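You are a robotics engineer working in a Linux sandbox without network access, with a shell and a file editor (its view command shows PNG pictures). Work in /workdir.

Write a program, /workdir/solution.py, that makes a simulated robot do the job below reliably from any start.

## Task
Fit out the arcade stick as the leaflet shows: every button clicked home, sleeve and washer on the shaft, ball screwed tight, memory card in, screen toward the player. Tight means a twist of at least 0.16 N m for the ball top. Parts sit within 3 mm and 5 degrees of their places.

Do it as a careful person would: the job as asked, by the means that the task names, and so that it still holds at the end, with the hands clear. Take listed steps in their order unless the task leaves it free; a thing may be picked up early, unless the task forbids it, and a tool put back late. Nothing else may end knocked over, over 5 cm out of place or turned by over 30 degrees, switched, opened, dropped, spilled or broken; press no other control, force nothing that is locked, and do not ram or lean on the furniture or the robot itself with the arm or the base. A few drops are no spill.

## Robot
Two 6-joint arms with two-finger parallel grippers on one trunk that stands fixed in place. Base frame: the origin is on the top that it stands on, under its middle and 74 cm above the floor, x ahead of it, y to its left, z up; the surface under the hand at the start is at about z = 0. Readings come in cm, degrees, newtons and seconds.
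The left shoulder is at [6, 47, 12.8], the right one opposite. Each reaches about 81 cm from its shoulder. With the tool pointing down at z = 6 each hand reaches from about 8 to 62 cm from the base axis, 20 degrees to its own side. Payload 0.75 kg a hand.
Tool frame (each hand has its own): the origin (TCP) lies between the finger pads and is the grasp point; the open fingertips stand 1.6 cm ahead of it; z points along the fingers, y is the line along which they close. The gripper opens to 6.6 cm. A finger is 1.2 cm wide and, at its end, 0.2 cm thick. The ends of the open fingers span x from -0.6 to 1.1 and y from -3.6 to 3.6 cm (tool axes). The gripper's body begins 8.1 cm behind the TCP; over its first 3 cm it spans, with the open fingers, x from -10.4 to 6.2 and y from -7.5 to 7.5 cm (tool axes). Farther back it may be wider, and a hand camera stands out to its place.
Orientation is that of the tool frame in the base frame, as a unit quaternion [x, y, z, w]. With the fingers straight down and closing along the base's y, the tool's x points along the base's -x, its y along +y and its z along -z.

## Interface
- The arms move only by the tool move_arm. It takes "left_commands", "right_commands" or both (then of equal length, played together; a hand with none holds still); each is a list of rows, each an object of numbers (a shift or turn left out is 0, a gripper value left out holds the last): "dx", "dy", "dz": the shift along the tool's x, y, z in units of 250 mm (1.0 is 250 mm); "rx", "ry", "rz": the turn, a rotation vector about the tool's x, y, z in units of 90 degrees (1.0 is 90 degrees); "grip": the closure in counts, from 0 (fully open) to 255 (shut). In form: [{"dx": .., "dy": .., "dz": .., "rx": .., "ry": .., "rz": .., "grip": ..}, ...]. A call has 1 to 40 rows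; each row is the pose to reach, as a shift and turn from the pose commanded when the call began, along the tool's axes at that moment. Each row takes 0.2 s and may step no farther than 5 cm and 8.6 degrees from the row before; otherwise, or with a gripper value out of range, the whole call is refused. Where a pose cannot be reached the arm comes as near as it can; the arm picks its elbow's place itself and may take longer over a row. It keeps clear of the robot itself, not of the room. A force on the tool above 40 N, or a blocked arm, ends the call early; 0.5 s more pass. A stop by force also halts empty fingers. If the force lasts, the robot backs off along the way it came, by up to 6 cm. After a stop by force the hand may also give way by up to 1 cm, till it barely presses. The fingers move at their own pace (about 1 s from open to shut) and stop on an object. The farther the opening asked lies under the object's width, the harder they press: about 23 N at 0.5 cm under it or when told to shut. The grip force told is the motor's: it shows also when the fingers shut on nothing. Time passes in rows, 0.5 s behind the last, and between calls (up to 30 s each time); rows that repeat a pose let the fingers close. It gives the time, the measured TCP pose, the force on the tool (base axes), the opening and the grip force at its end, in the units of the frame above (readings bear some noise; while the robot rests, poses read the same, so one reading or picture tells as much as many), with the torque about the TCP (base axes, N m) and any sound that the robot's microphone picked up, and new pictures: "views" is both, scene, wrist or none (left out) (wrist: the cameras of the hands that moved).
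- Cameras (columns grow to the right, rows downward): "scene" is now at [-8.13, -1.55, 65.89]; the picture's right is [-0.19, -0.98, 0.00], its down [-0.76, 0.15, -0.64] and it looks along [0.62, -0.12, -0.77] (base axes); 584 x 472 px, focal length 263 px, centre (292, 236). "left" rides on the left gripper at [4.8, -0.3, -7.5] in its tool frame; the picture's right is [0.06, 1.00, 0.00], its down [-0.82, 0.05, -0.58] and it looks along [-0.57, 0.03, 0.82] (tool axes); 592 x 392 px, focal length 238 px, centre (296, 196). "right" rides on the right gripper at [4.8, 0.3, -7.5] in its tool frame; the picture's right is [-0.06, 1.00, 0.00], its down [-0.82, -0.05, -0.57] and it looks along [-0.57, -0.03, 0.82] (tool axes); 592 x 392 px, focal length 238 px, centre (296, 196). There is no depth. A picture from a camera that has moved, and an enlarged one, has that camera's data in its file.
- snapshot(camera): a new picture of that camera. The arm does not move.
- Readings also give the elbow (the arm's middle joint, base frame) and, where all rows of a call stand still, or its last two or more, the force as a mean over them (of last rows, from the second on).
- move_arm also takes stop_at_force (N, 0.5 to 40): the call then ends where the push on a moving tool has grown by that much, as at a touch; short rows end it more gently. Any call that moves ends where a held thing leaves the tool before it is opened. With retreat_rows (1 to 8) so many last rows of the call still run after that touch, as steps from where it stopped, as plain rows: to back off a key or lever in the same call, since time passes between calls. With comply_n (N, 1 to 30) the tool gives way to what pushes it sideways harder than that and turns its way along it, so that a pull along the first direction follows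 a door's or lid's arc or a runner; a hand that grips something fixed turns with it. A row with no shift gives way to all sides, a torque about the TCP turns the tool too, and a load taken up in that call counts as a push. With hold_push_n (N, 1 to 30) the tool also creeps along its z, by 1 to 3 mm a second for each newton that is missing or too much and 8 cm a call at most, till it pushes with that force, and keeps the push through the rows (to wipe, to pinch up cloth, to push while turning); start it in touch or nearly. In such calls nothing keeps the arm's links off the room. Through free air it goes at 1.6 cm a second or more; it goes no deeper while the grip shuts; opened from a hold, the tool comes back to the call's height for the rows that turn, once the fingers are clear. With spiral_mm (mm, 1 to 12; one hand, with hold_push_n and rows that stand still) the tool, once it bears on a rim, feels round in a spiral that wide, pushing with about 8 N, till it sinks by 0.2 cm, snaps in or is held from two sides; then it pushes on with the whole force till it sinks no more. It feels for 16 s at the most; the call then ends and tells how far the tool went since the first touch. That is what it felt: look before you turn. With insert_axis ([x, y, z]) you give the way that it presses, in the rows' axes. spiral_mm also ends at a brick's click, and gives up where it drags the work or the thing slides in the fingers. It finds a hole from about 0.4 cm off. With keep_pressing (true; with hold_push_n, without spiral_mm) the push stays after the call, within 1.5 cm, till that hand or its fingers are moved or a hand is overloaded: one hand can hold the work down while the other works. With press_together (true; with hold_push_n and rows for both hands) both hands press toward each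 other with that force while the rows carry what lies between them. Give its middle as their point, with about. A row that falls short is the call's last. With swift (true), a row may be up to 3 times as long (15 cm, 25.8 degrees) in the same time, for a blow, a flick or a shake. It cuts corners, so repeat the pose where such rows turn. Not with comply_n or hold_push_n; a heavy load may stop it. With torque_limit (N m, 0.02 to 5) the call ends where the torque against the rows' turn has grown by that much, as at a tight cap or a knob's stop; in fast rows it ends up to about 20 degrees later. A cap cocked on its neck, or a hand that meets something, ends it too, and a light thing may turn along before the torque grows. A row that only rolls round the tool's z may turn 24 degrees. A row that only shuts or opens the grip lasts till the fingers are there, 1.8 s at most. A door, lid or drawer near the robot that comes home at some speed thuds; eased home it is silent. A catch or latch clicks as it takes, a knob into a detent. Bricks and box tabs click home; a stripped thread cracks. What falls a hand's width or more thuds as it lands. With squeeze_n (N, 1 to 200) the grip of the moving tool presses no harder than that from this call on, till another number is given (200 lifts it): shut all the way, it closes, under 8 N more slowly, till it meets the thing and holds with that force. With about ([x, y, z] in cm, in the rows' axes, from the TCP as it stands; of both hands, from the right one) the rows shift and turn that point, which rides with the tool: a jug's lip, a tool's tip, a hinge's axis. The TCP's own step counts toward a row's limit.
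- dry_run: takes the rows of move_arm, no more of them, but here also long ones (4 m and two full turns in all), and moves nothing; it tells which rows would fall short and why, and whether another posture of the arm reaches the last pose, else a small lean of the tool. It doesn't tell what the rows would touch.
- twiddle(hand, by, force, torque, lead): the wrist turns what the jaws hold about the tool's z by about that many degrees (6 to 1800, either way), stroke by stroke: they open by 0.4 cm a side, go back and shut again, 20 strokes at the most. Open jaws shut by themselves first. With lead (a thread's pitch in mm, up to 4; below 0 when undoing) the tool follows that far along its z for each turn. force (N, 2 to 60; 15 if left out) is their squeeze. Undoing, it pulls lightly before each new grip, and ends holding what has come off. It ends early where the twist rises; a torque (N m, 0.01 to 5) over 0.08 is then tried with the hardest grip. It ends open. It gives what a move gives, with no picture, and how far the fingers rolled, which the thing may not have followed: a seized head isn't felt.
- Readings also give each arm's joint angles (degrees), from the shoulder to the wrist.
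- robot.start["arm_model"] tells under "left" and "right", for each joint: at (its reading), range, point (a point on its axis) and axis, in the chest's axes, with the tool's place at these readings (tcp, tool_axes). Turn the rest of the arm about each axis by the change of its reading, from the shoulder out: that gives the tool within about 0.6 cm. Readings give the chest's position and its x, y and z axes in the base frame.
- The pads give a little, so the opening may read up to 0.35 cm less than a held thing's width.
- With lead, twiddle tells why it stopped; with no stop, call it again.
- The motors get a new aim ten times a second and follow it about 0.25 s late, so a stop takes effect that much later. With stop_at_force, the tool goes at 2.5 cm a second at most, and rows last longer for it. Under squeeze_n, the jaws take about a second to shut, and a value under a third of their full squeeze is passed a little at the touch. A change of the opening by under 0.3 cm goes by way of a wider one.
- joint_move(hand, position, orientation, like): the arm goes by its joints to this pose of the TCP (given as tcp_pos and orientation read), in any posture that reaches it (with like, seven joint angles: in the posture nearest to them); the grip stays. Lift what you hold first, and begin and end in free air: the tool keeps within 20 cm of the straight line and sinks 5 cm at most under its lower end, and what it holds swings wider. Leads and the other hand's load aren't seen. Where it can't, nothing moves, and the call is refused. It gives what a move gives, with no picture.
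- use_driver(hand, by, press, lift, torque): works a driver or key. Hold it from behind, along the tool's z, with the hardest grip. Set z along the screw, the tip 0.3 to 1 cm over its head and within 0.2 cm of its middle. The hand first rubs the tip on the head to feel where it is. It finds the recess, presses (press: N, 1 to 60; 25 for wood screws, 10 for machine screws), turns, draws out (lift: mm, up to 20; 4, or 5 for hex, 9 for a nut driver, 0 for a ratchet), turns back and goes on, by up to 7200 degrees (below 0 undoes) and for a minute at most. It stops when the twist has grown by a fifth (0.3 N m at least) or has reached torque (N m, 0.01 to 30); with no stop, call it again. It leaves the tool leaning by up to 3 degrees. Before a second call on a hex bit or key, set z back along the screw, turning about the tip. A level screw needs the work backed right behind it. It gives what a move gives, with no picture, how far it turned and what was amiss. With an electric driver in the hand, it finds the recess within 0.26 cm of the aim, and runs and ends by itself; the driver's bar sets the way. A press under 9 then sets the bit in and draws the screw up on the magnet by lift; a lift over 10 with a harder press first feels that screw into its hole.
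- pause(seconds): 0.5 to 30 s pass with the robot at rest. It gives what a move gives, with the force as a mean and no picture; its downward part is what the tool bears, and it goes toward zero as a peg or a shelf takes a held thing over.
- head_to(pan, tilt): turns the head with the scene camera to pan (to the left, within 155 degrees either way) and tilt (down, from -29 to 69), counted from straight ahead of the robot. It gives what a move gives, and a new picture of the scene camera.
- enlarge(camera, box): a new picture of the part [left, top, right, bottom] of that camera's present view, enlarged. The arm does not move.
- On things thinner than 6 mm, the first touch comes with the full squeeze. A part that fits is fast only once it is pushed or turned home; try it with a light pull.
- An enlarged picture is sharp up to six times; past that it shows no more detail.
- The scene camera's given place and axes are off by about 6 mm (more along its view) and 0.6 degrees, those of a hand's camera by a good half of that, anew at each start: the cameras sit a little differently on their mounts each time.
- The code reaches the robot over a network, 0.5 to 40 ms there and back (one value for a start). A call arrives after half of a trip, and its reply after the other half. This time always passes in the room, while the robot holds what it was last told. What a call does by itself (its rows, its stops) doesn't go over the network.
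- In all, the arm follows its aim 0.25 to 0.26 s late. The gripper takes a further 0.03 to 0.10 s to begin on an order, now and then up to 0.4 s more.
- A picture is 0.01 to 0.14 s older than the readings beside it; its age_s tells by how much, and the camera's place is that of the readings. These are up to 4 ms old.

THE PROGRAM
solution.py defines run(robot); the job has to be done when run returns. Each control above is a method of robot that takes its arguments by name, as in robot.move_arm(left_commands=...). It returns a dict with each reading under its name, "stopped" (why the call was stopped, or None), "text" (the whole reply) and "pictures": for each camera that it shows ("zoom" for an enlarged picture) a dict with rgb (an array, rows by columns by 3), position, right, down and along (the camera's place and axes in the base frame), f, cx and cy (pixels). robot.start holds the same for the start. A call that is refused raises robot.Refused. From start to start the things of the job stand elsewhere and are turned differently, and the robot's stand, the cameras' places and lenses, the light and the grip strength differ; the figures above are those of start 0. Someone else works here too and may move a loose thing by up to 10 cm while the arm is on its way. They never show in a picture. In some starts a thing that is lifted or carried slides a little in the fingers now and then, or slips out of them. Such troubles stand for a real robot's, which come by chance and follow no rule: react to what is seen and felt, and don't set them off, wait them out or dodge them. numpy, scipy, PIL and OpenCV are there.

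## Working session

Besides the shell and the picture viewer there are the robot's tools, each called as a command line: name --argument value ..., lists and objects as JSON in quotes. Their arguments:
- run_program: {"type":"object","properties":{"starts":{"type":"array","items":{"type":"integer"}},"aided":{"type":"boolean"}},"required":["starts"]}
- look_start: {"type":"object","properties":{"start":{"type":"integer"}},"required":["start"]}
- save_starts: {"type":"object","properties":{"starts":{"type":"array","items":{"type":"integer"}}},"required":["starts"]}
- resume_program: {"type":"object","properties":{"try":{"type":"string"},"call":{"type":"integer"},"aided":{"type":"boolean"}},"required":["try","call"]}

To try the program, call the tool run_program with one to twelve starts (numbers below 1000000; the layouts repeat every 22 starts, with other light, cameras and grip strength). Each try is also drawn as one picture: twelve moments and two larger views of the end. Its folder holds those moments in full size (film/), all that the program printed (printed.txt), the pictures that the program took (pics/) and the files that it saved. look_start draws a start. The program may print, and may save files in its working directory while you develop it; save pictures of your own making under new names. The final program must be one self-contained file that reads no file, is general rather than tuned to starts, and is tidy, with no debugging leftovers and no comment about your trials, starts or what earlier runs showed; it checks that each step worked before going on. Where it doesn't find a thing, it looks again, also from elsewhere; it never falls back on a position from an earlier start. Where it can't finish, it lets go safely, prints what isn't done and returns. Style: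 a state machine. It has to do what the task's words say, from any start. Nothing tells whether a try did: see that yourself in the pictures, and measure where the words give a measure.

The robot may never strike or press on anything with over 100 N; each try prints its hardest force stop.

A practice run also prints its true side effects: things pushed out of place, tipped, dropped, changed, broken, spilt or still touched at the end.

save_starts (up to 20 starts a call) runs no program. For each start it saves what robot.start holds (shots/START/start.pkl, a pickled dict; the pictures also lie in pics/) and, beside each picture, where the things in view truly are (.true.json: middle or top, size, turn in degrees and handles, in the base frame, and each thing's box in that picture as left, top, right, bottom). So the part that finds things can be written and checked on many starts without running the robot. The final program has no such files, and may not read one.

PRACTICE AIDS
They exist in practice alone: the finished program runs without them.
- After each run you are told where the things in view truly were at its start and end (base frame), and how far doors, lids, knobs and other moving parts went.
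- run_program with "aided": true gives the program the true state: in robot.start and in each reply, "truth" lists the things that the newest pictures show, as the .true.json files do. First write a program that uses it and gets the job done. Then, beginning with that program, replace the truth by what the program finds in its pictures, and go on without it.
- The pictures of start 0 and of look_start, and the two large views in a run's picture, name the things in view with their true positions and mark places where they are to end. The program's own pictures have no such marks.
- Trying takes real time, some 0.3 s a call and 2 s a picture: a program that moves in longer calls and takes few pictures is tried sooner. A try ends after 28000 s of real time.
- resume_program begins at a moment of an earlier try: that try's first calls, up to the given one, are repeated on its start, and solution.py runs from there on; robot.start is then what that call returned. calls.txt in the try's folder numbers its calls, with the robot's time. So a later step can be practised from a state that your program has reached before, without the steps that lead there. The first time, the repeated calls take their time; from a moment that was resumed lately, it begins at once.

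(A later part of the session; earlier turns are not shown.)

```bash
cd /workdir && cat src/40_arm.py src/50_plan.py
```

```text
# ---------------------------------------------------------------- the arms

UPPER_ARM = np.array([5.955, 0.0, 30.0])
FOREARM = 30.0
HAND_LENGTH = 19.97
TIP = 1.6
FULL_OPENING = 6.6
JOINT_RANGE = np.array([[-170, -95, 8, -165, 12, -165], [170, 65, 170, 165, 119, 165]])


def finger_edges(opening):
    """Points on the fingers' outlines as the hand camera sees them, with their directions (tool frame)."""
    points, tangents = [], []
    for s in (-1, 1):
        y = opening / 2 - 0.015
        for a, b, count in (((-0.2, y, 1.47), (-0.93, y + 0.206, -0.53), 30),
                            ((0.82, y, 1.46), (-0.2, y, 1.47), 14),
                            ((1.22, y + 1.04, -0.54), (0.82, y + 0.135, 1.46), 30)):
            a, b = np.array(a) * [1, s, 1], np.array(b) * [1, s, 1]
            points.append(a + np.linspace(0.1, 0.9, count)[:, None] * (b - a))
            tangents.append(np.tile(s * (b - a), (count, 1)))
    return np.vstack(points), np.vstack(tangents)


def mount_from_fingers(view):
    """Where the camera sits on the tool, from a view (in the tool frame) of the open fingers."""
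    light = np.log(cv2.GaussianBlur(view.rgb[..., 1], (0, 0), 0.7) + 80)
    points, tangents = finger_edges(FULL_OPENING)
    offset = np.zeros(3)
    for reach in (24, 16, 8, 4, 3, 3):
        pixels, normals = across(view, points - offset, tangents)
        ticks = np.arange(-reach, reach + 0.1, 0.25)
        profile = sample(light, pixels[:, None] + normals[:, None] * ticks[:, None])
        dark = profile[:, :-8] < profile.min(1, keepdims=True) + 0.3
        rise = (profile[:, 8:] - profile[:, :-8]) * dark
        targets, found = pixels + normals * ticks[rise.argmax(1) + 4, None], rise.max(1) > 0.1
        offset = robust_fit(lambda x: ((view.project(points - x) - targets) * normals).sum(1)[found],
                            [1.0] * 3, reach / 6, offset)
    return shift(*offset) @ view.pose


class Blocked(Exception):
    """A move was cut short or cannot be made."""


class Arm:
    """One arm, steered in true poses: it allows for its joints' offsets, sag and friction."""

    def __init__(self, robot, side):
        self.robot, self.side = robot, side
        start = robot.start
        self.shoulder = np.add(start["chest position"], start["arm_model"][side]["point"][1])
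        self.offsets = np.zeros(6)
        self.calibrated = False
        self.balance = None
        self.sounds = ""
        self.read(start)
        self.given_mount = inv(self.reading) @ View.of(start["pictures"][side]).pose
        self.mount = self.given_mount
        self.command = self.q - self.lag(self.q, 0)

    def forward(self, q):
        return (shift(*self.shoulder) @ turn("z", q[0]) @ turn("y", q[1]) @ shift(*UPPER_ARM)
                @ turn("y", q[2] - 90) @ shift(FOREARM) @ turn("x", q[3]) @ turn("y", q[4])
                @ turn("x", q[5]) @ shift(HAND_LENGTH) @ turn("y", 90))

    def to_wrist(self, pose):
        return pose[:3, 3] - HAND_LENGTH * pose[:3, 2] - self.shoulder

    def joints(self, pose):
        """The joint angles, elbow up, that bring the tool to a pose or stretch toward it."""
        w = self.to_wrist(pose)
        out, span, upper = norm(w[:2]), norm(w), norm(UPPER_ARM)
        rise = np.arctan2(w[2], out) + np.arccos(min(1, (upper ** 2 + span ** 2 - FOREARM ** 2) / (2 * upper * span)))
        shoulder = heading(UPPER_ARM[::2]) - np.degrees(rise)
        pitch = heading([out - upper * np.cos(rise), upper * np.sin(rise) - w[2]])
        m = turn("y", -pitch) @ turn("z", -heading(w)) @ pose @ turn("y", -90)
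        return np.array([heading(w), shoulder, pitch + 90 - shoulder, heading([-m[2, 0], m[1, 0]]),
                         heading([m[0, 0], norm(m[1:3, 0])]), heading([m[0, 2], m[0, 1]])])

    def reaches(self, pose, stretch=58.0):
        if norm(self.to_wrist(pose)) > stretch:
            return False
        q = self.joints(pose)
        return bool(np.all((q > JOINT_RANGE[0]) & (q < JOINT_RANGE[1])))

    def bearing(self, point):
        return heading(point[:2] - self.shoulder[:2])

    def read(self, reply):
        self.reply = reply
        self.reading = shift(*reply[f"{self.side}_tcp_pos"])
        self.reading[:3, :3] = Rotation.from_quat(reply[f"{self.side}_orientation"]).as_matrix()
        self.q = self.joints(self.reading)
        self.opening = reply[f"{self.side}_grip_width"]
        self.force = np.array(reply[f"{self.side}_force"])
        self.twist = -np.dot(reply[f"{self.side}_ft_torque"], self.reading[:3, 2])
        self.sounds += "".join(line for line in reply["text"].splitlines() if line.startswith("heard"))

    @property
    def pose(self):
        return self.forward(self.q + self.offsets)

    def view_of(self, picture):
        view = View.of(picture)
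        view.pose = self.forward(self.joints(view.pose @ inv(self.given_mount)) + self.offsets) @ self.mount
        return view

    def jump(self, pose):
        """Goes to a pose by the robot's own planner, after which the command is known exactly."""
        try:
            self.read(self.robot.joint_move(hand=self.side, position=pose[:3, 3].tolist(),
                                            orientation=Rotation.from_matrix(pose[:3, :3]).as_quat().tolist()))
            self.command = self.joints(pose)
        except self.robot.Refused:
            note("jump refused")  #dev
            self.glide(pose, 3)

    def play(self, commands, opening=None, **options):
        """Sends joint commands as rows, with more rows between those that lie far apart."""
        poses, last = [self.forward(self.command)], self.command
        for q in commands:
            step = inv(poses[-1]) @ self.forward(q)
            count = int(max(norm(step[:3, 3]) / 4.6, norm(rotvec_of(step)) / 8.0)) + 1
            poses += [self.forward(between) for between in np.linspace(last, q, count + 1)[1:]]
            last = q
        for first in range(0, len(poses) - 1, 40):
            self.send([inv(poses[first]) @ pose for pose in poses[first + 1:first + 41]], opening, **options)
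        self.command = last.copy()

    def send(self, steps, opening=None, **options):
        """Sends steps from the commanded pose."""
        rows = [dict(zip(("dx", "dy", "dz", "rx", "ry", "rz"), np.r_[step[:3, 3] / 25, rotvec_of(step) / 90].tolist()))
                for step in steps]
        if opening is not None:
            rows[0]["grip"] = float(255 * (1 - np.clip(opening / FULL_OPENING, 0, 1)))
        self.read(self.robot.move_arm(**{f"{self.side}_commands": rows}, **options))
        if self.reply["stopped"] or "out of reach" in self.reply["text"]:
            self.command = self.q.copy()
            raise Blocked(self.reply["stopped"] or "out of reach")

    def roll(self, angle):
        """Turns the hand about its own axis."""
        self.command[5] += angle
        self.send([turn("z", a) for a in np.linspace(0, angle, int(abs(angle) / 23) + 2)[1:]])

    @staticmethod
    def lag(q, direction):
        """How far the joints stand from their commands while they move in these directions (-1 to 1)."""
        load = np.sin(np.radians(q[1] + 11))
        rising = np.array([-0.17, 0.6 * load ** 2, -0.08, -0.19, -0.25, -0.25])
        falling = np.array([0.17, 1.6 + 1.5 * load, 0.69, 0.16, 0.28, 0.25])
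        return (rising + falling) / 2 + direction * (rising - falling) / 2

    def follow(self, path, **options):
        """Moves through true joint angles, leading each joint by its lag, and ends without strain."""
        commands, last, direction = [], self.q, np.zeros(6)
        for q in np.array(path) - self.offsets:
            direction = np.clip(direction + (q - last) / 0.1, -1, 1)
            commands.append(q - self.lag(q, direction))
            last = q
        self.play([*commands, commands[-1], last - self.lag(last, 0)], **options)

    def line(self, start, goal, pace):
        """Joint angles along a straight way of the tool, slowing down toward its end."""
        step = inv(start) @ goal
        rotvec = rotvec_of(step)
        count = int(1.5 * max(norm(step[:3, 3]) / pace, norm(rotvec) / 7)) + 1
        shares = np.sin(np.linspace(0, np.pi / 2, count + 1)[1:])
        return [self.joints(start @ shift(*(s * step[:3, 3])) @ spin(s * rotvec)) for s in shares]

    def glide(self, goal, pace=1.0, **options):
        self.follow(self.line(self.pose, goal, pace), **options)

    def turns_to(self, point, target):
        """The turns of waist, shoulder and elbow that bring a point of the tool to a nearby target."""
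        here = apply(self.pose, point)
        levers = np.array([apply(self.forward(self.q + self.offsets + 0.1 * d), point) - here for d in np.eye(6)[:3]]) / 0.1
        return np.linalg.solve(levers.T, target - here), levers

    def aim(self, point, target, tolerance):
        """Nudges waist and elbow till the shoulder alone can lower a point of the tool onto a target."""
        for _ in range(5):
            turns, levers = self.turns_to(point, target)
            turns = np.r_[turns * (np.abs(turns) * norm(levers[:, :2], axis=1) > tolerance) * [1, 0, 1], 0, 0, 0]
            if not turns.any() or apply(self.pose, point)[2] < target[2] + 0.2:
                return
            way = np.sign(turns)
            verge = self.q - self.lag(self.q, 0.7 * way)
            self.play([verge + way * np.maximum(0, way * (self.command - verge)) + 0.8 * turns])

    def lower(self, point, height):
        """Lowers a point of the tool a little, by the shoulder alone."""
        turns, levers = self.turns_to(point, apply(self.pose, point))
        drop = (height - apply(self.pose, point)[2]) / levers[1, 2] * np.eye(6)[1]
        self.follow([self.q + self.offsets + share * drop for share in (0.2, 0.4, 0.55, 0.7, 0.8, 0.9, 1)])

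    def sweep(self, touch):
        """Rubs the held part, which bears on something in that pose, outward in a fine zigzag till it drops in."""
        outward = turn("z", self.bearing(touch[:3, 3]))
        zigzag = np.c_[np.linspace(-0.2, 0.17, 33), 0.22 * np.sin(np.arange(33) * np.pi / 2), np.full(33, -0.3)]
        poses = [shift(*point) @ touch for point in apply(outward, zigzag)]
        self.glide(shift(*apply(outward, [-0.3, 0, 0.3])) @ touch, 0.3)
        self.follow(self.line(self.pose, poses[0], 0.25) + [self.joints(pose) for pose in poses])

    def grip(self, opening, **options):
        self.play([self.q - self.lag(self.q, 0)] * 2, opening, **options)


# ---------------------------------------------------------------- keeping clear of things

FIXTURES = [(block(200, 200, -10, 0), shift()),  # the bench
            (lathe((5.5, 0), (5.5, 4)), shift()), (lathe((4, 0), (4, 70)), shift()),  # the robot's trunk
            (lathe((11, 0), (11, 5)), shift(6, 47)), (lathe((11, 0), (11, 5)), shift(6, -47)),  # the arms' feet
            (lathe((7.5, 0), (7.5, 17)), shift(6, 47)), (lathe((7.5, 0), (7.5, 17)), shift(6, -47)),
            (block(30, 30, 0, 5), shift(50, 55.5)), (block(30, 30, 0, 11), shift(45, 68)),  # other people's work
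            (block(40, 30, 0, 5), shift(40, -89.5))]
HAND_BODY = np.array([(x, y, z) for z in (-8.1, -11) for x in np.linspace(-10.4, 6.2, 9) for y in (-2.3, 0, 2.3)]
                     + [(x, y, z) for z in (-8.1, -11) for x in (-2.7, 0, 2.7) for y in (-7.5, -5, 5, 7.5)]
                     + [(x, y, z) for z in (-15, -20) for x, y in ((-8, 0), (4, 0), (0, 4), (0, -4))])


def finger_points(opening):
    return np.array([(x, s * (opening / 2 + thickness), TIP - back)
                     for back in (0, 0.7, 1.5, 2.5, 4, 6, 8) for s in (-1, 1)
                     for x in (max(-0.3 - 0.36 * back, -2.7), 0.3, min(0.9 + 0.22 * back, 2.7))
                     for thickness in (0, min(0.2 + 0.42 * back, 3))])


class Solids:
    """Blocks, and cylinders around turned pieces, each given with its pose."""

    def __init__(self, solids):
        self.frames = np.array([inv(pose) for _, pose in solids])
        self.low, self.high = (np.array([end(piece, 0) for piece, _ in solids])[:, None] for end in (np.min, np.max))
        self.round = np.array([norm(piece[:, :2], axis=1).max() < 1.01 * piece[:, :2].max(0).min() for piece, _ in solids])

    def distances(self, points, which):
        frames, high, turned = self.frames[which], self.high[which], self.round[which]
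        p = points @ frames[:, :3, :3].transpose(0, 2, 1) + frames[:, None, :3, 3]
        beyond = np.maximum(self.low[which] - p, p - high)
        beyond[turned, :, :2] = norm(p[turned, :, :2], axis=2, keepdims=True) - high[turned, :, :1] - [0, 99]
        return norm(np.maximum(beyond, 0), axis=2) + np.minimum(beyond.max(2), 0)

    def clearance(self, points):
        """How near the points come to any solid, up to 3 cm."""
        middle = points.mean(0, keepdims=True)
        near = self.distances(middle, np.s_[:])[:, 0] < norm(points - middle, axis=1).max() + 3
        return self.distances(points, near).min(initial=3)

    def room(self, pose, opening):
        """The least room around the hand as it comes straight down to a pose."""
        return min(self.clearance(np.vstack([apply(pose, points) + z * UP for z in (0, 2, 4)]))
                   for points in (finger_points(opening), HAND_BODY))


def solids_on(bench, but=None):
    """Everything that stands on the bench, as pieces with their poses."""
    a, _, _, d = LEAFLET_CORNERS
    solids = [*FIXTURES[1:], (CASE_CORNERS, bench.case), (lathe((0.45, 0), (0.45, SHAFT_TOP)), bench.case @ shift(*SHAFT)),
              (block(4, 22, 0, norm(d - a) + 1), bench.leaflet @ turn("y", angle_between(d - a, UP)) @ shift(3.5))]
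    if bench.holder is not None:
        solids.append((HOLDER.corners, bench.holder))
        solids += [(lathe((0.6, 0), (0.6, PEG_TOP)), bench.holder @ shift(y=y)) for y in PEGS]
    placed = {**bench.loose, **{part: bench.seat(part) for part in bench.fitted}}
    return Solids(solids + [(piece, pose) for part, pose in placed.items() if part is not but for piece in part.pieces])


# ---------------------------------------------------------------- planning

RELEASE_GAP = 0.7
FIRST_STROKE = 110
LEANS = (0, 10, -10, 20, -20, 30, 40, -38, 52)
PINCHES = {"button": (2.32, 0.85), "card": (5.9, 1.4), "sleeve": (1.9, 0.8), "washer": (0.1, 0.55),
           "ball": (BALL_MIDDLE, 1.1)}  # how high a part is pinched, and how far the fingertips reach past that


@dataclass
class Plan:
    """A pose for an arm's tool, with the fingers' opening there and the pose of the part."""
    cost: float
    arm: Arm
    tool: np.ndarray
    opening: float
    pose: np.ndarray

    @property
    def hold(self):
        return inv(self.tool) @ self.pose


def cheapest(plans):
    return min(plans, key=lambda plan: plan.cost, default=None)


def width_in(part, hold):
    return np.ptp(apply(hold, part.corners)[:, 1])


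def posture_cost(arm, tool):
    """How awkward a tool pose is for an arm; infinite where it cannot come straight down to it."""
    if not (arm.reaches(tool, 59.3) and arm.reaches(shift(z=3) @ tool, 60) and apply(tool, HAND_BODY)[:, 2].min() > 0.8):
        return np.inf
    q, stretch = arm.joints(tool), norm(arm.to_wrist(tool))
    return (angle_between(tool[:3, 2], -UP) / 15 + abs(q[3]) / 40 + (q[5] / 130) ** 2
            + max(0, stretch - 55) / 3 + 2 * max(0, stretch - 57.5))


def room_cost(room):
    return np.inf if room < 0.1 else 5 * max(0, 1.1 - room) ** 2


def pinch(part, pose, yaw, lean):
    """The tool pose that pinches a part, with the fingertips kept off what it lies on."""
    height, past = PINCHES[part.kind]
    tool = pointing_down(apply(pose, [0, 0, height]), yaw, lean) @ shift(0 if part is BALL else -0.25, 0, past - TIP)
    floor = apply(pose, part.corners)[:, 2].min() - (0.8 if part is WASHER and 1.2 < pose[2, 3] < 3 else 0)
    tips = apply(tool, [(-0.3, 0, TIP), (0.9, 0, TIP)])[:, 2].min()
    return shift(z=max(0, floor + (0 if part is WASHER else 0.15) - tips)) @ tool


def grasps(bench, arm, part, pose):
    """The ways in which an arm can take a loose part that lies in this pose."""
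    solids = solids_on(bench, part)
    if part is BALL or part is not CARD and abs(pose[2, 2]) > 0.9:
        yaws = heading(pose[:, 2]) * (abs(pose[2, 2]) < 0.99) + np.arange(0, 360, 15)
    elif abs(pose[2, 2]) > 0.9:
        yaws = heading(pose[:, 0]) + np.arange(0, 360, 90)
    else:
        yaws = heading(pose[:, 2]) + np.arange(0, 360, 180)
    for yaw, lean in itertools.product(yaws, LEANS):
        tool = pinch(part, pose, yaw, lean)
        cost = posture_cost(arm, tool)
        for gap in (0.8, 0.4) if cost < np.inf else ():
            opening = min(FULL_OPENING, width_in(part, inv(tool) @ pose) + 2 * gap)
            total = cost + room_cost(solids.room(tool, opening)) + 3 * (0.8 - gap)
            if total < np.inf:
                yield Plan(total, arm, tool, opening, pose)


def fittings(bench, arm, part, hold):
    """The ways in which an arm can bring a part, held like this, over its seat."""
    solids, opening = solids_on(bench, part), width_in(part, hold) + RELEASE_GAP
    for yaw in [0] if part is CARD else range(0, 360, 15):
        pose = bench.seat(part) @ turn("z", yaw)
        tool = pose @ inv(hold)
        tool[2, 3] += max(0, PANEL_HEIGHT + 0.75 - apply(tool, finger_points(opening))[:, 2].min())
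        if angle_between(tool[:3, 2], -UP) > (8 if part is BALL else 45):
            return
        cost = posture_cost(arm, tool) + (posture_cost(arm, tool @ turn("z", FIRST_STROKE)) if part is BALL else 0)
        if cost < np.inf and (room := solids.room(tool, opening)) > 0.1:
            view = View(np.empty((390, 590, 0)), shift(z=2) @ tool @ arm.mount, 238, np.array([295, 195]))
            seen = view.shows(view.project(apply(bench.case, bench.marks.points))).mean()
            yield Plan(cost + room_cost(room + 0.5) + 6 * max(0, 0.6 - seen), arm, tool, opening, tool @ hold)


def free_spots(bench, part):
    """Places on the open bench where both arms work well, each with a cost, the best first."""
    solids, spots = solids_on(bench, part), []
    for x, y in itertools.product(range(8, 50, 2), range(-54, 8, 2)):
        room = solids.distances(np.array([[x, y, 0.5], [x, y, 2.5]]), np.s_[:]).min() - part.radius
        if room > 1.5:
            spots.append((abs(norm([x - 6, y + 47]) - 38) / 8 + 0.6 * max(0, 6 - room), np.array([x, y, 0.0])))
    return sorted(spots, key=lambda spot: spot[0])


def placings(bench, arm, part, hold, spots):
    """The ways in which an arm can lay a held part down on one of these spots.

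    Upright is best; else its top should point to the arm, for the next grasp to set it up."""
    solids, opening = solids_on(bench, part), width_in(part, hold) + 2 * RELEASE_GAP
    upright = heading(-hold[[2, 0], 2])
    if part is BALL:
        steady = {np.clip(upright, min(LEANS), max(LEANS))}
    else:
        steady = {(upright + s * angle_between(rest[:3, 2], UP) + 180) % 360 - 180
                  for rest in part.rests for s in (-1, 1)}
    for lean in (lean for lean in {*steady, 0} if min(LEANS) - 8 < lean < max(LEANS) + 8):
        reach = 55 + HAND_LENGTH * np.sin(np.radians(abs(lean)))
        near = [spot for spot in spots if norm(spot[1][:2] - arm.shoulder[:2]) < reach]
        for (cost, spot), yaw in itertools.product(near[:24:3], range(0, 360, 30)):
            tool = pointing_down((0, 0, 0), yaw, lean)
            tool[:3, 3] = spot - [*part.middle(tool @ hold)[:2], apply(tool @ hold, part.corners)[:, 2].min()]
            handy = UP - 0.25 * unit((spot - arm.shoulder) * [1, 1, 0])
            cost += posture_cost(arm, tool) / 2 + (angle_between((tool @ hold)[:3, 2], handy) - 14) / 8
            if cost < np.inf and (room := solids.room(tool, opening)) > 0.5:
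                yield Plan(cost + room_cost(room) + 20 * (lean not in steady), arm, tool, opening, tool @ hold)


def pressings(bench, arm, part):
    """The ways in which an arm can set its shut fingertips on top of a seated part."""
    solids, top = solids_on(bench, part), apply(bench.seat(part), part.height * UP)
    for yaw, lean in itertools.product(range(-180, 180, 30), (0, 10, 20, 30, 40)):
        tool = pointing_down(top, heading(-arm.pose[:, 0]) + yaw, lean) @ shift(-0.3, 0, -TIP)
        cost = posture_cost(arm, tool)
        if cost < np.inf:
            yield Plan(cost + room_cost(solids.room(tool, 0) + 0.5) + abs(yaw) / 60, arm, tool, 0, bench.seat(part))


def viewpoints(bench, arm, point, facing=UP):
    """The poses from which an arm's camera sees a point well, and a surface there that faces that way."""
    solids = solids_on(bench)
    for yaw, lean in itertools.product(range(0, 360, 20), (-15, 0, 20, 40)):
        tool = pointing_down(point, yaw, lean) @ shift(3, 0, -9)
        cost, eye = posture_cost(arm, tool), apply(tool, arm.mount[:3, 3])
        if cost < np.inf and solids.room(tool, FULL_OPENING) > 1.2:
            screened = solids.clearance(np.linspace(point + 4 * unit(eye - point), eye, 12)) < 0.5
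            yield Plan(cost / 2 + 5 * (1 - np.dot(unit(eye - point), facing)) + 3 * screened, arm, tool, FULL_OPENING, tool)


def within_reach(arm, pose, stretch=59.0):
    """The pose, drawn in toward the shoulder as far as need be."""
    w = arm.to_wrist(pose)
    excess = norm(w[:2]) - np.sqrt(stretch ** 2 - w[2] ** 2)
    return shift(*(-max(0, excess) * unit(w[:2]))) @ pose


def route(bench, arm, goal, points, lowest):
    """Joint angles that take the tool to a goal, with these of its points over that height and clear of everything."""
    solids, start, options = solids_on(bench), arm.pose, []
    a, b = arm.joints(start), arm.joints(goal)
    count = int(1.4 * max(norm((goal - start)[:3, 3]) / 3.5, np.abs(a - b).max() / 9)) + 3

    def raised(pose, height):
        return within_reach(arm, shift(z=height - pose[2, 3]) @ pose)

    for tuck in (0, 8):
        poses, needs, rooms = [], [], []
        for share in (1 - np.cos(np.linspace(0, np.pi, count))) / 2:
            pose = arm.forward(a + share * (b - a))
            pose[:2, 3] -= tuck * np.sin(np.pi * share) * unit(arm.to_wrist(pose)[:2])
            heights = lowest - (points @ pose[2, :3]).min() + np.array([0, 1, 2, 3, 4, 5, 6, 7, 9, 12, 16])
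            room = np.minimum([solids.clearance(apply(raised(pose, z), points)) for z in heights], 1.5)
            poses.append(pose)
            needs.append(heights[np.argmax(room > room.max() - 0.1)])
            rooms.append(room.max())
        needs[0], needs[-1] = max(needs[0], start[2, 3]), max(needs[-1], goal[2, 3])
        way = np.r_[0, np.cumsum(norm(np.diff([pose[:2, 3] for pose in poses], axis=0), axis=1))]
        heights = (needs - 0.4 * np.maximum(0, np.abs(way - way[:, None]) - 2)).max(1)
        options.append((heights.mean() + tuck / 4 - 20 * min(rooms), list(map(raised, poses, heights))))
    poses = min(options, key=lambda option: option[0])[1]
    return arm.line(start, poses[0], 2) + [arm.joints(pose) for pose in poses[1:]] + arm.line(poses[-1], goal, 2)
```

```bash
cd /workdir && cat src/60_eyes.py
```

```text
# ---------------------------------------------------------------- looking

WORK_AREA = np.array([[0, 24, 0], [56, 24, 0], [60, -60, 0], [14, -60, 0], [-2, -38, 0]], float)


class Eyes:
    """Keeps what is known of the bench up to date from the cameras."""

    def __init__(self, robot, bench):
        self.robot, self.bench = robot, bench

    def enlarged(self, camera, view, low, high):
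        box = np.r_[np.maximum(low, 0), np.minimum(high, view.size)].astype(int).tolist()
        return self.robot.enlarge(camera=camera, box=box)["pictures"]["zoom"]

    def scene(self, pan, tilt):
        """A plain and a sharp view of the bench, both set right by the case; None if that is not found."""
        whole = View.of(self.robot.head_to(pan=pan, tilt=tilt)["pictures"]["scene"])
        pixels = whole.project(WORK_AREA).clip(0, whole.size)
        middle, size = (pixels.min(0) + pixels.max(0)) / 2, whole.size * max(np.ptp(pixels, axis=0) / whole.size) / 2
        corners = [middle + size * step for step in itertools.product((-1, 0), repeat=2)]
        sharp = stitched(whole, [View.of(self.enlarged("scene", whole, c - 1, c + size + 2)) for c in corners])
        case = self.bench.marks.find_case(sharp, shift(*WORK_AREA.mean(0)[:2], PANEL_HEIGHT), 22, range(0, 360, 3), 4)
        if case is None:
            return None
        fix = spin(0.6 * swing(case[:3, 2], UP), whole.eye)
        ray = (fix @ case)[:3, 3] - whole.eye
        fix = shift(*(ray * ((PANEL_HEIGHT - whole.eye[2]) / ray[2] - 1))) @ fix
        self.bench.case, gains = levelled(fix @ case), mat_balance(sharp.rgb)
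        return [View(view.rgb * gains, fix @ view.pose, view.focal, view.centre) for view in (whole, sharp)]

    def survey(self, pan, tilt):
        """Finds the case, the leaflet, the holder and the loose parts with the scene camera."""
        bench, views = self.bench, self.scene(pan, tilt)
        if views is None:
            return False
        bench.leaflet = find_leaflet(views[0])
        bench.holder = None
        bench.holder = bench.recognise(views[1], [HOLDER], 0.1).get(HOLDER)
        bench.loose.update(bench.recognise(views[1], bench.unfitted, 0.1))
        return True

    def calibrate(self, arm, shots):
        """Finds an arm's camera mount and joint offsets from (joint readings, picture) pairs over the case.

        Gives the number of pictures that agree with the result."""
        fingers = View.of(shots[0][1])
        fingers.pose, fingers.rgb = arm.given_mount, np.max([shot[1]["rgb"] for shot in shots], 0).astype(np.float32)
        mount = arm.mount = mount_from_fingers(fingers)
        arm.balance = mat_balance(np.vstack([shot[1]["rgb"] for shot in shots]).astype(np.float32))
        sightings = []
        for q, picture in shots:
            view = arm.view_of(picture)
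            case = self.bench.marks.find_case(view, self.bench.case, 11, range(-21, 22, 3), 12)
            if case is not None:
                sightings.append((q, inv(view.pose) @ case))
                if norm((case - self.bench.case)[:2, 3]) > 2.5:
                    self.bench.case = levelled(case)

        def residuals(x):
            case = levelled(self.bench.case) @ shift(*x[9:11]) @ turn("z", x[11])
            errors = [inv(case) @ arm.forward(q + x[:6]) @ shift(*x[12:]) @ spin(x[6:9], UP) @ mount @ seen
                      for q, seen in sightings]
            return np.concatenate([np.r_[error[:3, 3], 0.25 * rotvec_of(error)] for error in errors])

        if len(sightings) < 2:
            return 0
        x = None
        for scale in (0.5, 0.2, 0.1):
            x = robust_fit(residuals, [2, 2.5, 2.5, 7, 7, 7, 0.7, 0.7, 0.7, 1.5, 1.5, 2, 1, 1], scale, x)
        arm.offsets, arm.mount = x[:6], spin(x[6:9], UP) @ mount
        note('calib', arm.side, x, 'mount', mount[:3, 3], 'res', np.abs(residuals(x)).reshape(-1, 6).max(1))  #dev
        return int((np.abs(residuals(x)).reshape(-1, 6).max(1) < 0.25).sum())

    def hand_view(self, arm):
        view = arm.view_of(self.robot.snapshot(camera=arm.side)["pictures"][arm.side])
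        view.rgb *= arm.balance
        return view

    def close_up(self, arm, view, points):
        """An enlarged view of some points with a margin around them."""
        pixels = view.project(points)
        half = view.size * min(0.5, max(1 / 10, *(0.5 * np.ptp(pixels, axis=0) + 22) / view.size))
        middle = np.clip((pixels.min(0) + pixels.max(0)) / 2, half, view.size - half)
        zoom = arm.view_of(self.enlarged(arm.side, view, middle - half, middle + half))
        zoom.rgb *= arm.balance
        return zoom

    def update_case(self, view):
        """Measures the case's pose anew; False if it is not seen about where it was."""
        case = self.bench.marks.find_case(view, self.bench.case, 3, range(-6, 7, 3), 4)
        if case is None or norm((case - self.bench.case)[:3, 3]) > 3:
            note("case lost", case is None)  #dev
            return False
        self.bench.case = case
        return True

    def update_parts(self, arm, view, near, held=None):
        """Recognises the loose parts around a point in a hand camera's view, past the pieces that are held.

        Gives, for each part found, the share of its outline that agrees."""
        bench, screened, shares = self.bench, finger_mask(arm, view) | silhouette(view, held or [], 6), {}
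        for part, pose in bench.recognise(view, bench.unfitted[held is not None:], 0.3, screened, near).items():
            pose, share = refine_lying(view, part, pose, 0.2)
            if share > 0.45:
                bench.loose[part], shares[part] = turned_like(part, pose, bench.loose.get(part, pose)), share
        return shares

    def locate(self, arm, view, part, wide):
        """Updates a loose part's pose, widely or closely; False if the view does not show the part."""
        pose, share = refine_lying(view, part, self.bench.loose[part], 0.7 if wide else 0.2)
        rival = self.update_parts(arm, view, pose[:3, 3]).get(part, 0) if wide else 0
        note("locate", wide, round(rival, 2), round(share, 2), P(pose), tru(arm, part))  #dev
        if share > max(rival + 0.05, 0.55 if wide else 0.4):
            self.bench.loose[part] = pose
            return True
        return rival > 0

    def held(self, arm, view, part, hold):
        """The pose of a part in the fingers (tool frame), and the share of its outline that agrees."""
        view = View(view.rgb, arm.mount, view.focal, view.centre)
        spread = np.array([0.35, 0.06, 0.35, *([0.01] * 3 if part is BALL else [1, 5, 1])])
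        fit = refine(view, part, hold, spread)
        return fit if fit[1] > 0.65 else max(fit, refine(view, part, hold, 2.2 * spread), key=lambda option: option[1])

    def over_seat(self, view, part, height, leeway):
        """How high a part, expected at about that height, stands over its seat; None if it is not seen there."""
        hidden = max(0, -part.seat[2] - height)
        shown = replace(part, pieces=tuple(np.maximum(piece, [-9, -9, hidden]) for piece in part.pieces))
        pose, share = refine(view, shown, self.bench.seat(part) @ shift(z=height), [0.04, 0.04, leeway, 0.5, 0.5, 0.5])
        note("over_seat", P(inv(self.bench.seat(part)) @ pose), round(share, 2))  #dev
        return (inv(self.bench.seat(part)) @ pose)[2, 3] if share > 0.45 else None


def finger_mask(arm, view):
    """Which pixels of a hand camera's view the fingers cover."""
    points = finger_points(arm.opening)
    fingers = [points[s * points[:, 1] > 0] for s in (-1, 1)]
    return silhouette(View(view.rgb, arm.mount, view.focal, view.centre), fingers, int(view.focal / 100))
```

```bash
cd /workdir && cat src/70_job.py
```

```text
# ---------------------------------------------------------------- the job

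PARKING = {"left": pointing_down((30, 44, 26), 0), "right": pointing_down((30, -47, 26), 0)}
HEAD_POSES = ((-20, 58), (-8, 54), (-32, 62))
# Heights of a part's foot over the panel: clear of its seat, at the seat's mouth, surely in it, and when let go.
INSERTIONS = {"button": (0, 0, -0.15, -0.9), "card": (0, 0, -0.15, -3.3), "sleeve": (SHAFT_TOP, 2.7, 2.48, 0.3),
              "washer": (SHAFT_TOP, 2.6, 2.22, 0.8), "ball": (SHAFT_TOP, SHAFT_TOP, 3.38, 3.38)}
LIGHT_SQUEEZE, FULL_SQUEEZE = 8, 200
AROUND_BALL = 2 * BALL_RADIUS + 1.2
TIGHT = 0.3  # N m as the wrist reads it, which includes its own friction


class State(Enum):
    PREPARE = auto()
    SURVEY = auto()
    SEARCH = auto()
    CHOOSE = auto()
    CALIBRATE = auto()
    EXAMINE = auto()
    GRASP = auto()
    PUT_DOWN = auto()
    CARRY = auto()
    INSERT = auto()
    PRESS = auto()
    THREAD = auto()
    SCREW = auto()
    TIGHTEN = auto()
    CHECK = auto()
    RECOVER = auto()
    FINISH = auto()
    DONE = auto()


# How often a state may come round for one part before the job is given up.
PATIENCE = {state: 20 for state in State} | {State.CHOOSE: 80, State.SEARCH: 40, State.INSERT: 30}


class Job:
    """The state machine. The method named after a state does that step and returns the next state."""

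    def __init__(self, robot):
        self.robot, self.bench = robot, Bench()
        self.eyes = Eyes(robot, self.bench)
        self.arms = Arm(robot, "left"), Arm(robot, "right")
        self.arm = self.arms[1]
        self.part = STEPS[0]
        self.plan = None  # where the tool is going
        self.hold = None  # the pose of the part in the tool's frame, while it is held
        self.examined = False  # whether it is known which way the loose part faces
        self.misfits = 0  # how often it was laid down again because it would not go in
        self.threaded = False
        self.last_seen = None
        self.visits = Counter()

    def run(self):
        state = State.PREPARE
        while state is not State.DONE:
            self.visits[state] += 1
            if self.visits[state] > PATIENCE[state]:
                print(f"{self.part.name}: no progress in {state.name}")
                state = State.DONE if state is State.FINISH else State.FINISH
                continue
            note("==", state.name, self.part.name, self.arm.side, self.arm.reply["clock"])  #dev
            checkpoint(self, state)  #dev
            try:
                state = getattr(self, state.name.lower())()
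            except (Blocked, self.robot.Refused) as trouble:
                print(f"{self.part.name}: {state.name} was cut short ({trouble})")
                note("!! blocked", trouble)  #dev
                state = State.FINISH if state is State.FINISH else State.RECOVER
        left = ", ".join(part.name for part in self.bench.unfitted)
        print(f"Not done: {left}" if left else "The arcade stick is fitted out.")

    # ---- finding the next part

    def prepare(self):
        for arm in self.arms:
            arm.jump(PARKING[arm.side])
        return State.SURVEY

    def survey(self):
        self.park()
        found = self.eyes.survey(*HEAD_POSES[(self.visits[State.SURVEY] - 1) % len(HEAD_POSES)])
        note("survey", found, {p.name[:6]: P(T)[:3].round(1).tolist() for p, T in self.bench.loose.items()})  #dev
        return State.CHOOSE if found else State.SURVEY

    def search(self):
        """Looks at one more of the places that the scene camera sees badly."""
        around_case = [(0, 13), (-9, 13), (9, 13), (-18, 0), (18, 0), (-7, 0), (7, 0), (-7, -13), (7, -13)]
        places = [*([] if self.last_seen is None else [self.last_seen[:2]]),
                  *(apply(self.bench.case, [*place, 0])[:2] for place in around_case),
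                  *itertools.product((48, 30, 14), (-52, -35, -17, 0, 17)), (2, -28), (2, 20)]
        place = np.array([*places[(self.visits[State.SEARCH] - 1) % len(places)], PANEL_HEIGHT])
        plan = self.best(plan for arm in self.arms for plan in viewpoints(self.bench, arm, place))
        if plan is None:
            return State.SEARCH
        if not self.employ(plan.arm):
            return State.CALIBRATE
        self.travel(plan.tool, FULL_OPENING)
        self.eyes.update_parts(self.arm, self.eyes.hand_view(self.arm), place)
        return State.CHOOSE if self.visits[State.SEARCH] % 10 or self.part in self.bench.loose else State.SURVEY

    def choose(self):
        """Picks the arm and the grasp: one that can fit the part, or else one that can lay it down better."""
        bench, part = self.bench, self.part
        if part not in bench.loose:
            return State.SEARCH if self.visits[State.SURVEY] else State.SURVEY
        if part in (CARD, BALL) and not self.examined:
            return State.EXAMINE
        spots, best, poses = free_spots(bench, part), (np.inf, None), [bench.loose[part]]
        if part is SLEEVE and poses[0][2, 2] < 0.5:
            poses.append(twin(part, poses[0]))
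        plans = [plan for arm in self.arms for pose in poses for plan in grasps(bench, arm, part, pose)]
        for grasp in sorted(plans, key=self.price):
            if self.price(grasp) < best[0]:
                onward = self.onward(grasp.arm, grasp.hold, spots, best[0] - self.price(grasp))[0]
                best = min(best, (self.price(grasp) + onward, grasp), key=lambda option: option[0])
        self.plan = best[1]
        if self.plan is None:
            return self.lose()
        bench.loose[part] = self.plan.pose
        note("choose", round(best[0], 1), self.plan.arm.side, round(self.plan.cost, 1), P(self.plan.tool))  #dev
        return State.GRASP if self.employ(self.plan.arm) else State.CALIBRATE

    def calibrate(self):
        arm, shots = self.arm, []
        over = self.bench.case[:3, 3] + 11 * UP
        spread = 55 if norm(over - arm.shoulder) < 58 else 40
        for yaw in arm.bearing(over) + np.array([-spread, 0, spread]) * (1.2 - 0.2 * self.visits[State.CALIBRATE]):
            self.travel(within_reach(arm, pointing_down(over, yaw) @ shift(5), 57), FULL_OPENING)
            shots.append((arm.q, self.robot.snapshot(camera=arm.side)["pictures"][arm.side]))
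        agreeing = self.eyes.calibrate(arm, shots)
        arm.calibrated = agreeing >= (3 if self.visits[State.CALIBRATE] < 3 else 2)
        return State.CHOOSE if agreeing else State.SURVEY

    def examine(self):
        """Finds out which way the card's screen or the ball's hole faces."""
        bench, part, pose = self.bench, self.part, self.bench.loose[self.part]
        if part is CARD:
            point, tours = apply(pose, 4.5 * UP), [[pose[:3, 1], -pose[:3, 1]]]
        else:
            point, tours = part.middle(pose), [[UP]] + [[side] for side in ring(0.87, 0.5, 4) if self.misfits]
        for sides in tours:
            plan = self.best(plan for arm in self.arms for side in sides for plan in viewpoints(bench, arm, point, side))
            if plan is None:
                return self.lose()
            if not self.employ(plan.arm):
                return State.CALIBRATE
            self.travel(plan.tool, FULL_OPENING)
            view = self.eyes.hand_view(self.arm)
            if not self.eyes.locate(self.arm, view, part, wide=True):
                continue
            if norm(part.middle(bench.loose[part]) - part.middle(pose)) > 3:
                return State.EXAMINE
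            pose, self.examined = bench.loose[part], True
            view = self.eyes.close_up(self.arm, view, apply(pose, part.corners))
            if part is CARD:
                bench.loose[part] = with_screen(view, pose)
            elif (hole := hole_direction(view, part.middle(pose))) is not None:
                bench.loose[part], self.misfits = ball_with_hole(pose, hole), 0
                note("hole", hole, tru(self.arm, part))  #dev
                return State.CHOOSE
        if not self.examined:
            return self.lose()
        if part is BALL and angle_between(pose[:3, 2], UP) < 25:
            # A hole that no view shows lies underneath: straight down, or aslant if that did not fit.
            aslant = unit((pose[:3, 3] - self.arm.shoulder) * [1, 1, 0]) * (self.misfits % 2)
            bench.loose[part] = ball_with_hole(pose, aslant - UP)
        note("examined", round(heading(bench.loose[part][:, 0])), bench.loose[part][:3, 2], tru(self.arm, part))  #dev
        return State.CHOOSE

    # ---- taking it

    def grasp(self):
        bench, arm, part, plan = self.bench, self.arm, self.part, self.plan
        self.travel(within_reach(arm, shift(z=6) @ plan.tool), FULL_OPENING)
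        for height in (2.2, 0.4):
            if not self.eyes.locate(arm, self.eyes.hand_view(arm), part, wide=height > 1):
                return self.lose()
            if norm(part.middle(bench.loose[part]) - part.middle(plan.pose)) > 2.5:
                self.examined = False
                return State.CHOOSE
            plan = cheapest(replace(option, cost=option.cost + change / 5)
                            for option in grasps(bench, arm, part, bench.loose[part])
                            if (change := norm(rotvec_of(inv(plan.tool) @ option.tool))) < 20)
            if plan is None:
                return State.CHOOSE
            arm.glide(shift(z=height) @ plan.tool, opening=plan.opening)
        arm.aim(np.zeros(3), plan.tool[:3, 3], 0.08)
        arm.lower(np.zeros(3), plan.tool[2, 3])
        arm.grip(0, squeeze_n=FULL_SQUEEZE)
        hold = inv(arm.pose) @ plan.pose
        note("gripped", P(arm.pose) - P(plan.tool), arm.opening, round(width_in(part, hold), 2), "hold", P(hold))  #dev
        if abs(arm.opening + 0.15 - width_in(part, hold)) > 0.55:
            self.let_go(plan.opening)
            return State.CHOOSE
        self.hold, self.last_seen = hold, bench.loose.pop(part)[:3, 3]
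        arm.glide(shift(z=3) @ plan.tool)
        return self.next_with_part() if self.check_hold(self.eyes.hand_view(arm)) else State.RECOVER

    def put_down(self):
        bench, arm, part = self.bench, self.arm, self.part
        plan = cheapest(placings(bench, arm, part, self.hold, free_spots(bench, part)))
        if plan is None:
            raise Blocked("no place to lay it down")
        self.travel(shift(z=3) @ plan.tool)
        view = self.eyes.hand_view(arm)
        if not self.check_hold(view):
            return State.RECOVER
        self.eyes.update_parts(arm, view, plan.pose[:3, 3], pieces_at(part, arm.pose @ self.hold))
        if solids_on(bench).clearance(apply(plan.pose, part.corners)) < 0.5:
            return State.PUT_DOWN
        goal = plan.pose @ inv(self.hold)
        arm.glide(shift(z=0.6) @ goal)
        self.descend(shift(z=-0.8) @ goal, 0.3)
        bench.loose[part], self.examined = arm.pose @ self.hold, False
        note("put", P(bench.loose[part]), bench.loose[part][:3, 2])  #dev
        self.let_go(plan.opening)
        return State.CHOOSE

    # ---- fitting it

    def carry(self):
        self.plan = cheapest(fittings(self.bench, self.arm, self.part, self.hold))
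        if self.plan is None:
            return State.PUT_DOWN
        note("carry", round(self.plan.cost, 1), P(self.plan.tool), self.arm.joints(self.plan.tool))  #dev
        self.travel(within_reach(self.arm, self.tool_at(INSERTIONS[self.part.kind][0] + 2.2)))
        return self.look_at_work(close=False) or State.INSERT

    def insert(self):
        """One try at bringing the held part into or onto its seat."""
        arm, part = self.arm, self.part
        clear, mouth, entered, free = INSERTIONS[part.kind]
        arm.glide(self.tool_at(clear + 0.6))
        if (detour := self.look_at_work(close=True)):
            return detour
        if clear > mouth or norm((self.tool_at(mouth + 0.55) - arm.pose)[:3] * [4, 4, 4, 1]) > 0.3:
            arm.glide(self.tool_at(mouth + 0.55), 0.3)
        foot = self.hold[:3, 3]
        arm.aim(foot, apply(self.tool_at(mouth), foot), 0.07 if part.kind == "button" else 0.05)
        note("aimed", self.at())  #dev
        arm.lower(foot, apply(self.tool_at(entered - 0.25), foot)[2])
        note("lowered", self.at(), arm.force, tru(arm, part))  #dev
        for _ in range(3):
            if self.foot_over_seat()[2] > entered:
                arm.sweep(self.tool_at(self.foot_over_seat()[2]))
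                arm.glide(self.tool_at(entered - 0.2), 0.3)
                note("swept", self.at(), arm.force, tru(arm, part))  #dev
        if self.foot_over_seat()[2] > entered + 0.08:
            return self.try_again()
        if part is BALL:
            return State.THREAD
        down = self.descend(self.tool_at(max(free, (inv(self.bench.case) @ self.plan.pose)[2, 3])), 0.5)
        if not down and (part is CARD or self.foot_over_seat()[2] > mouth - 0.6):
            return self.try_again()
        seen = self.eyes.update_case(self.eyes.hand_view(arm))
        note("in", seen, self.at(), arm.force, tru(arm, part))  #dev
        if seen and norm(self.foot_over_seat()[:2]) > 0.8:
            return State.RECOVER
        self.let_go(self.plan.opening)
        self.bench.cover(part)
        return State.PRESS if part.kind in ("button", "card") else State.CHECK

    def press(self):
        """Pushes a button till it clicks, or the card till it bottoms."""
        arm, part = self.arm, self.part
        tool = cheapest(pressings(self.bench, arm, part)).tool
        arm.glide(shift(z=3) @ tool, 2, opening=FULL_OPENING)
        view, seat = self.eyes.hand_view(arm), self.bench.seat(part)
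        if not self.eyes.update_case(view) or self.eyes.over_seat(view, part, 0.4, 0.5) is None:
            return State.CHECK
        tool = shift(*(self.bench.seat(part) - seat)[:3, 3]) @ tool
        arm.glide(shift(z=2.2) @ tool, opening=0)
        arm.sounds = ""
        arm.glide(shift(z=0.3) @ tool, 0.5)
        step = arm.joints(shift(z=-0.25) @ tool) - arm.joints(tool)
        for _ in range(16):
            note("press", (arm.pose - tool)[:3, 3], arm.force, arm.sounds)  #dev
            if arm.force[2] > (10 if part is CARD or "snap" in arm.sounds else 28):
                break
            arm.play([arm.command + step * (2 if arm.force[2] < 3 else 1)])
        home = part is CARD or "snap" in arm.sounds or self.visits[State.PRESS] > 2
        arm.glide(shift(z=3) @ tool)
        return State.CHECK if home else State.PRESS

    def thread(self):
        """Gives the ball its first turn, pressed lightly onto the stud, and looks whether it sits on it."""
        arm = self.arm
        start = shift(z=-0.2) @ arm.pose
        arm.follow([arm.joints(start @ spin([0, 0, angle], self.hold[:3, 3]))
                    for angle in np.linspace(0, FIRST_STROKE, 17)], opening=0, squeeze_n=LIGHT_SQUEEZE)
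        view = self.eyes.hand_view(arm)
        self.eyes.update_case(view)
        if not self.check_hold(view):
            return State.RECOVER
        note("first stroke", self.at(), arm.force, tru(arm, BALL))  #dev
        self.threaded = self.foot_over_seat()[2] < SHAFT_TOP - 0.1 and norm(self.foot_over_seat()[:2]) < 0.4
        if self.threaded:
            self.hold = None
            return State.SCREW
        arm.grip(0, squeeze_n=FULL_SQUEEZE)
        return State.CARRY

    def screw(self):
        """One stroke of the wrist, with a grip so light that the pads slide once the ball is down."""
        arm, height = self.arm, self.regrip_ball(-150, LIGHT_SQUEEZE)
        if height is None:
            return State.CHECK
        if height > 0.5:
            arm.lower(np.zeros(3), arm.pose[2, 3] - 0.15)
        arm.roll(300)
        note("stroke", arm.twist, arm.force, tru(arm, BALL))  #dev
        return State.TIGHTEN if height < 0.08 or arm.twist > 0.13 or self.visits[State.SCREW] > 9 else State.SCREW

    def tighten(self):
        """Turns the ball by small steps with the full grip till the twist is there."""
        if self.regrip_ball(-30, FULL_SQUEEZE) is None:
            return State.CHECK
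        twists = []
        while len(twists) < 16 and np.sum(np.array(twists) > TIGHT) < 3:
            self.arm.roll(2.5)
            twists.append(self.arm.twist)
        note("twists", np.array(twists), self.arm.sounds, tru(self.arm, BALL))  #dev
        if sorted(twists)[-3] < 0.8 * TIGHT:
            return State.SCREW
        self.let_go(AROUND_BALL)
        return State.CHECK

    def check(self):
        """Looks whether the part sits in its place, and goes on to the next one."""
        bench, arm, part = self.bench, self.arm, self.part
        if self.visits[State.CHECK] % 2:
            arm.grip(FULL_OPENING)
        elif (plan := cheapest(viewpoints(bench, arm, apply(bench.case, [*part.seat[:2], 0])))):
            self.travel(plan.tool)
        view = self.eyes.hand_view(arm)
        height = self.eyes.over_seat(view, part, 0, 0.3) if self.eyes.update_case(view) else None
        note("check", height, tru(arm, part))  #dev
        if height is not None and height < 0.22:
            bench.fitted.append(part)
            if not bench.unfitted:
                return State.FINISH
            self.part, self.examined, self.misfits, self.last_seen = bench.unfitted[0], False, 0, None
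            self.visits.clear()
            return State.CHOOSE
        if self.visits[State.CHECK] % 2:
            return State.CHECK
        if height is not None and part.kind in ("button", "card"):
            return State.PRESS
        self.last_seen, self.threaded = bench.seat(part)[:3, 3], False
        return self.lose()

    # ---- when things go wrong, and the end

    def recover(self):
        """Gets clear after a move was cut short or the part has left the fingers."""
        arm = self.arm
        if self.threaded:
            return State.SCREW
        if self.hold is not None:
            self.last_seen = arm.pose[:3, 3]
        rise = shift(z=3.5 if arm.pose[2, 3] < 20 else 0)
        arm.glide(within_reach(arm, rise @ arm.pose))
        if self.hold is not None and self.check_hold(self.eyes.hand_view(arm)):
            arm.jump(within_reach(arm, rise @ arm.pose))
            return self.next_with_part()
        return self.lose()

    def finish(self):
        if self.hold is not None and self.visits[State.FINISH] < 4:
            self.put_down()
            return State.FINISH
        if self.threaded and self.arm.opening < 2 * BALL_RADIUS + 0.5:
            self.let_go(AROUND_BALL)
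        self.park()
        return State.DONE

    # ---- what the states share

    def price(self, plan):
        return plan.cost + (plan.arm is not self.arm) + (plan.arm.side == "left") * (2 - plan.arm.calibrated)

    def best(self, plans):
        return min(plans, key=self.price, default=None)

    def onward(self, arm, hold, spots, bound=np.inf):
        """The cost of the best thing to do with the part held like this, and the state that does it."""
        options = [(plan.cost, State.CARRY) for plan in fittings(self.bench, arm, self.part, hold)]
        if min([bound, *(cost for cost, _ in options)]) > 5:
            options += [(plan.cost + 5, State.PUT_DOWN) for plan in placings(self.bench, arm, self.part, hold, spots)]
        return min(options, key=lambda option: option[0], default=(np.inf, State.PUT_DOWN))

    def next_with_part(self):
        return self.onward(self.arm, self.hold, free_spots(self.bench, self.part))[1]

    def try_again(self):
        """Another try at inserting, or after several a new grasp."""
        if self.visits[State.INSERT] % 3:
            return State.INSERT
        self.misfits += 1
        return State.PUT_DOWN

    def lose(self):
        """Forgets where the part is, so that it is looked for anew."""
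        self.bench.loose.pop(self.part, None)
        self.bench.cover()
        self.hold, self.examined = None, False
        return State.SURVEY

    def employ(self, arm):
        """Makes an arm the working one, with the other out of the way; False if it is yet to be calibrated."""
        if arm is not self.arm:
            self.park()
            self.arm = arm
        return arm.calibrated

    def park(self):
        parking = PARKING[self.arm.side]
        if norm((self.arm.pose - parking)[:3, 3]) > 3:
            self.travel(shift(z=-4) @ parking, FULL_OPENING if self.hold is None else None)
            self.arm.jump(parking)

    def travel(self, goal, opening=None):
        points = [finger_points(max(self.arm.opening, opening or 0)), HAND_BODY]
        if self.hold is not None:
            points.append(apply(self.hold, self.part.corners[::1 + len(self.part.corners) // 60]))
        path = route(self.bench, self.arm, goal, np.vstack(points), 7.5 if self.hold is None else 4)
        path = maybe_drop(self, path)  #dev
        self.arm.follow(path, opening=opening)

    def descend(self, goal, step):
        """Goes straight down to a pose in short steps; False if something bears the tool before."""
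        drop = self.arm.pose[2, 3] - goal[2, 3]
        for height in np.linspace(drop, 0, int(np.ceil(drop / step)) + 1)[1:] if drop > 0.1 else ():
            self.arm.glide(shift(*height * self.bench.case[:3, 2]) @ goal, 0.3)
            note("  down", round(height, 2), round(self.arm.pose[2, 3] - goal[2, 3] - height, 2), self.arm.force)  #dev
            if self.arm.pose[2, 3] - goal[2, 3] - height > 0.35:
                return False
        return True

    def let_go(self, opening):
        self.arm.grip(opening)
        self.hold = None
        self.arm.glide(within_reach(self.arm, shift(z=3.5) @ self.arm.pose, 60))

    def regrip_ball(self, roll, squeeze):
        """Lets go of the ball on its stud, turns the wrist to that angle and grips anew.

        Gives how far the ball has yet to go down, or None if it is not there."""
        arm = self.arm
        arm.grip(AROUND_BALL)
        arm.roll(roll - arm.command[5])
        note("free twist", arm.twist)  #dev
        view = self.eyes.hand_view(arm)
        height = self.eyes.over_seat(view, BALL, 0.3, 0.3) if self.eyes.update_case(view) else None
        if height is None:
            self.let_go(AROUND_BALL)
            return None
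        goal = pinch(BALL, self.bench.seat(BALL) @ shift(z=height), heading(-arm.pose[:, 0]), 0)
        if norm((goal - arm.pose)[:2, 3]) > 0.5:
            self.travel(shift(z=3.5) @ goal)
        if norm((goal - arm.pose)[:3, 3] * [1, 1, 0.4]) > 0.12:
            arm.glide(goal)
        arm.grip(0, squeeze_n=squeeze)
        return height

    def tool_at(self, height):
        """The tool pose that brings the held part's foot to that height over the panel, in line with its seat."""
        yaw = 0 if self.part is CARD else heading((inv(self.bench.case) @ self.plan.pose)[:, 0])
        return self.bench.case @ shift(*self.part.seat[:2], height) @ turn("z", yaw) @ inv(self.hold)

    def foot_over_seat(self):
        """Where the held part's foot is: beside its seat's axis, and over the panel."""
        return (inv(self.bench.case @ shift(*self.part.seat[:2])) @ self.arm.pose @ self.hold)[:3, 3]

    def check_hold(self, view):
        """Measures how the part lies in the fingers; False if it has left them."""
        if self.arm.opening < 0.8:
            return False
        hold, share = self.eyes.held(self.arm, view, self.part, self.hold)
        note("held", P(hold), round(share, 2), self.arm.opening); keep_held(self.arm, hold, self.part)  #dev
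        if share > 0.4:
            self.hold = hold
        return True

    def look_at_work(self, close):
        """Measures the case and the held part anew; gives the state to go to if the way down is not free."""
        arm, seat = self.arm, self.bench.seat(self.part)
        view = self.eyes.hand_view(arm)
        if not self.eyes.update_case(view):
            self.park()
            self.eyes.scene(*HEAD_POSES[0])
            return State.CARRY
        if close:
            view = self.eyes.close_up(arm, view, apply(arm.pose @ self.hold, self.part.corners))
        if not self.check_hold(view):
            return State.RECOVER
        if norm((self.bench.seat(self.part) - seat)[:3, 3]) > 1.5 or posture_cost(arm, self.tool_at(self.part.seat[2])) == np.inf:
            return State.CARRY
        return None
    def at(self): return P(inv(self.bench.case @ shift(*self.part.seat[:2])) @ self.arm.pose @ self.hold)  #dev


def run(robot):
    robot = Log(robot)  #dev
    Job(robot).run()
```

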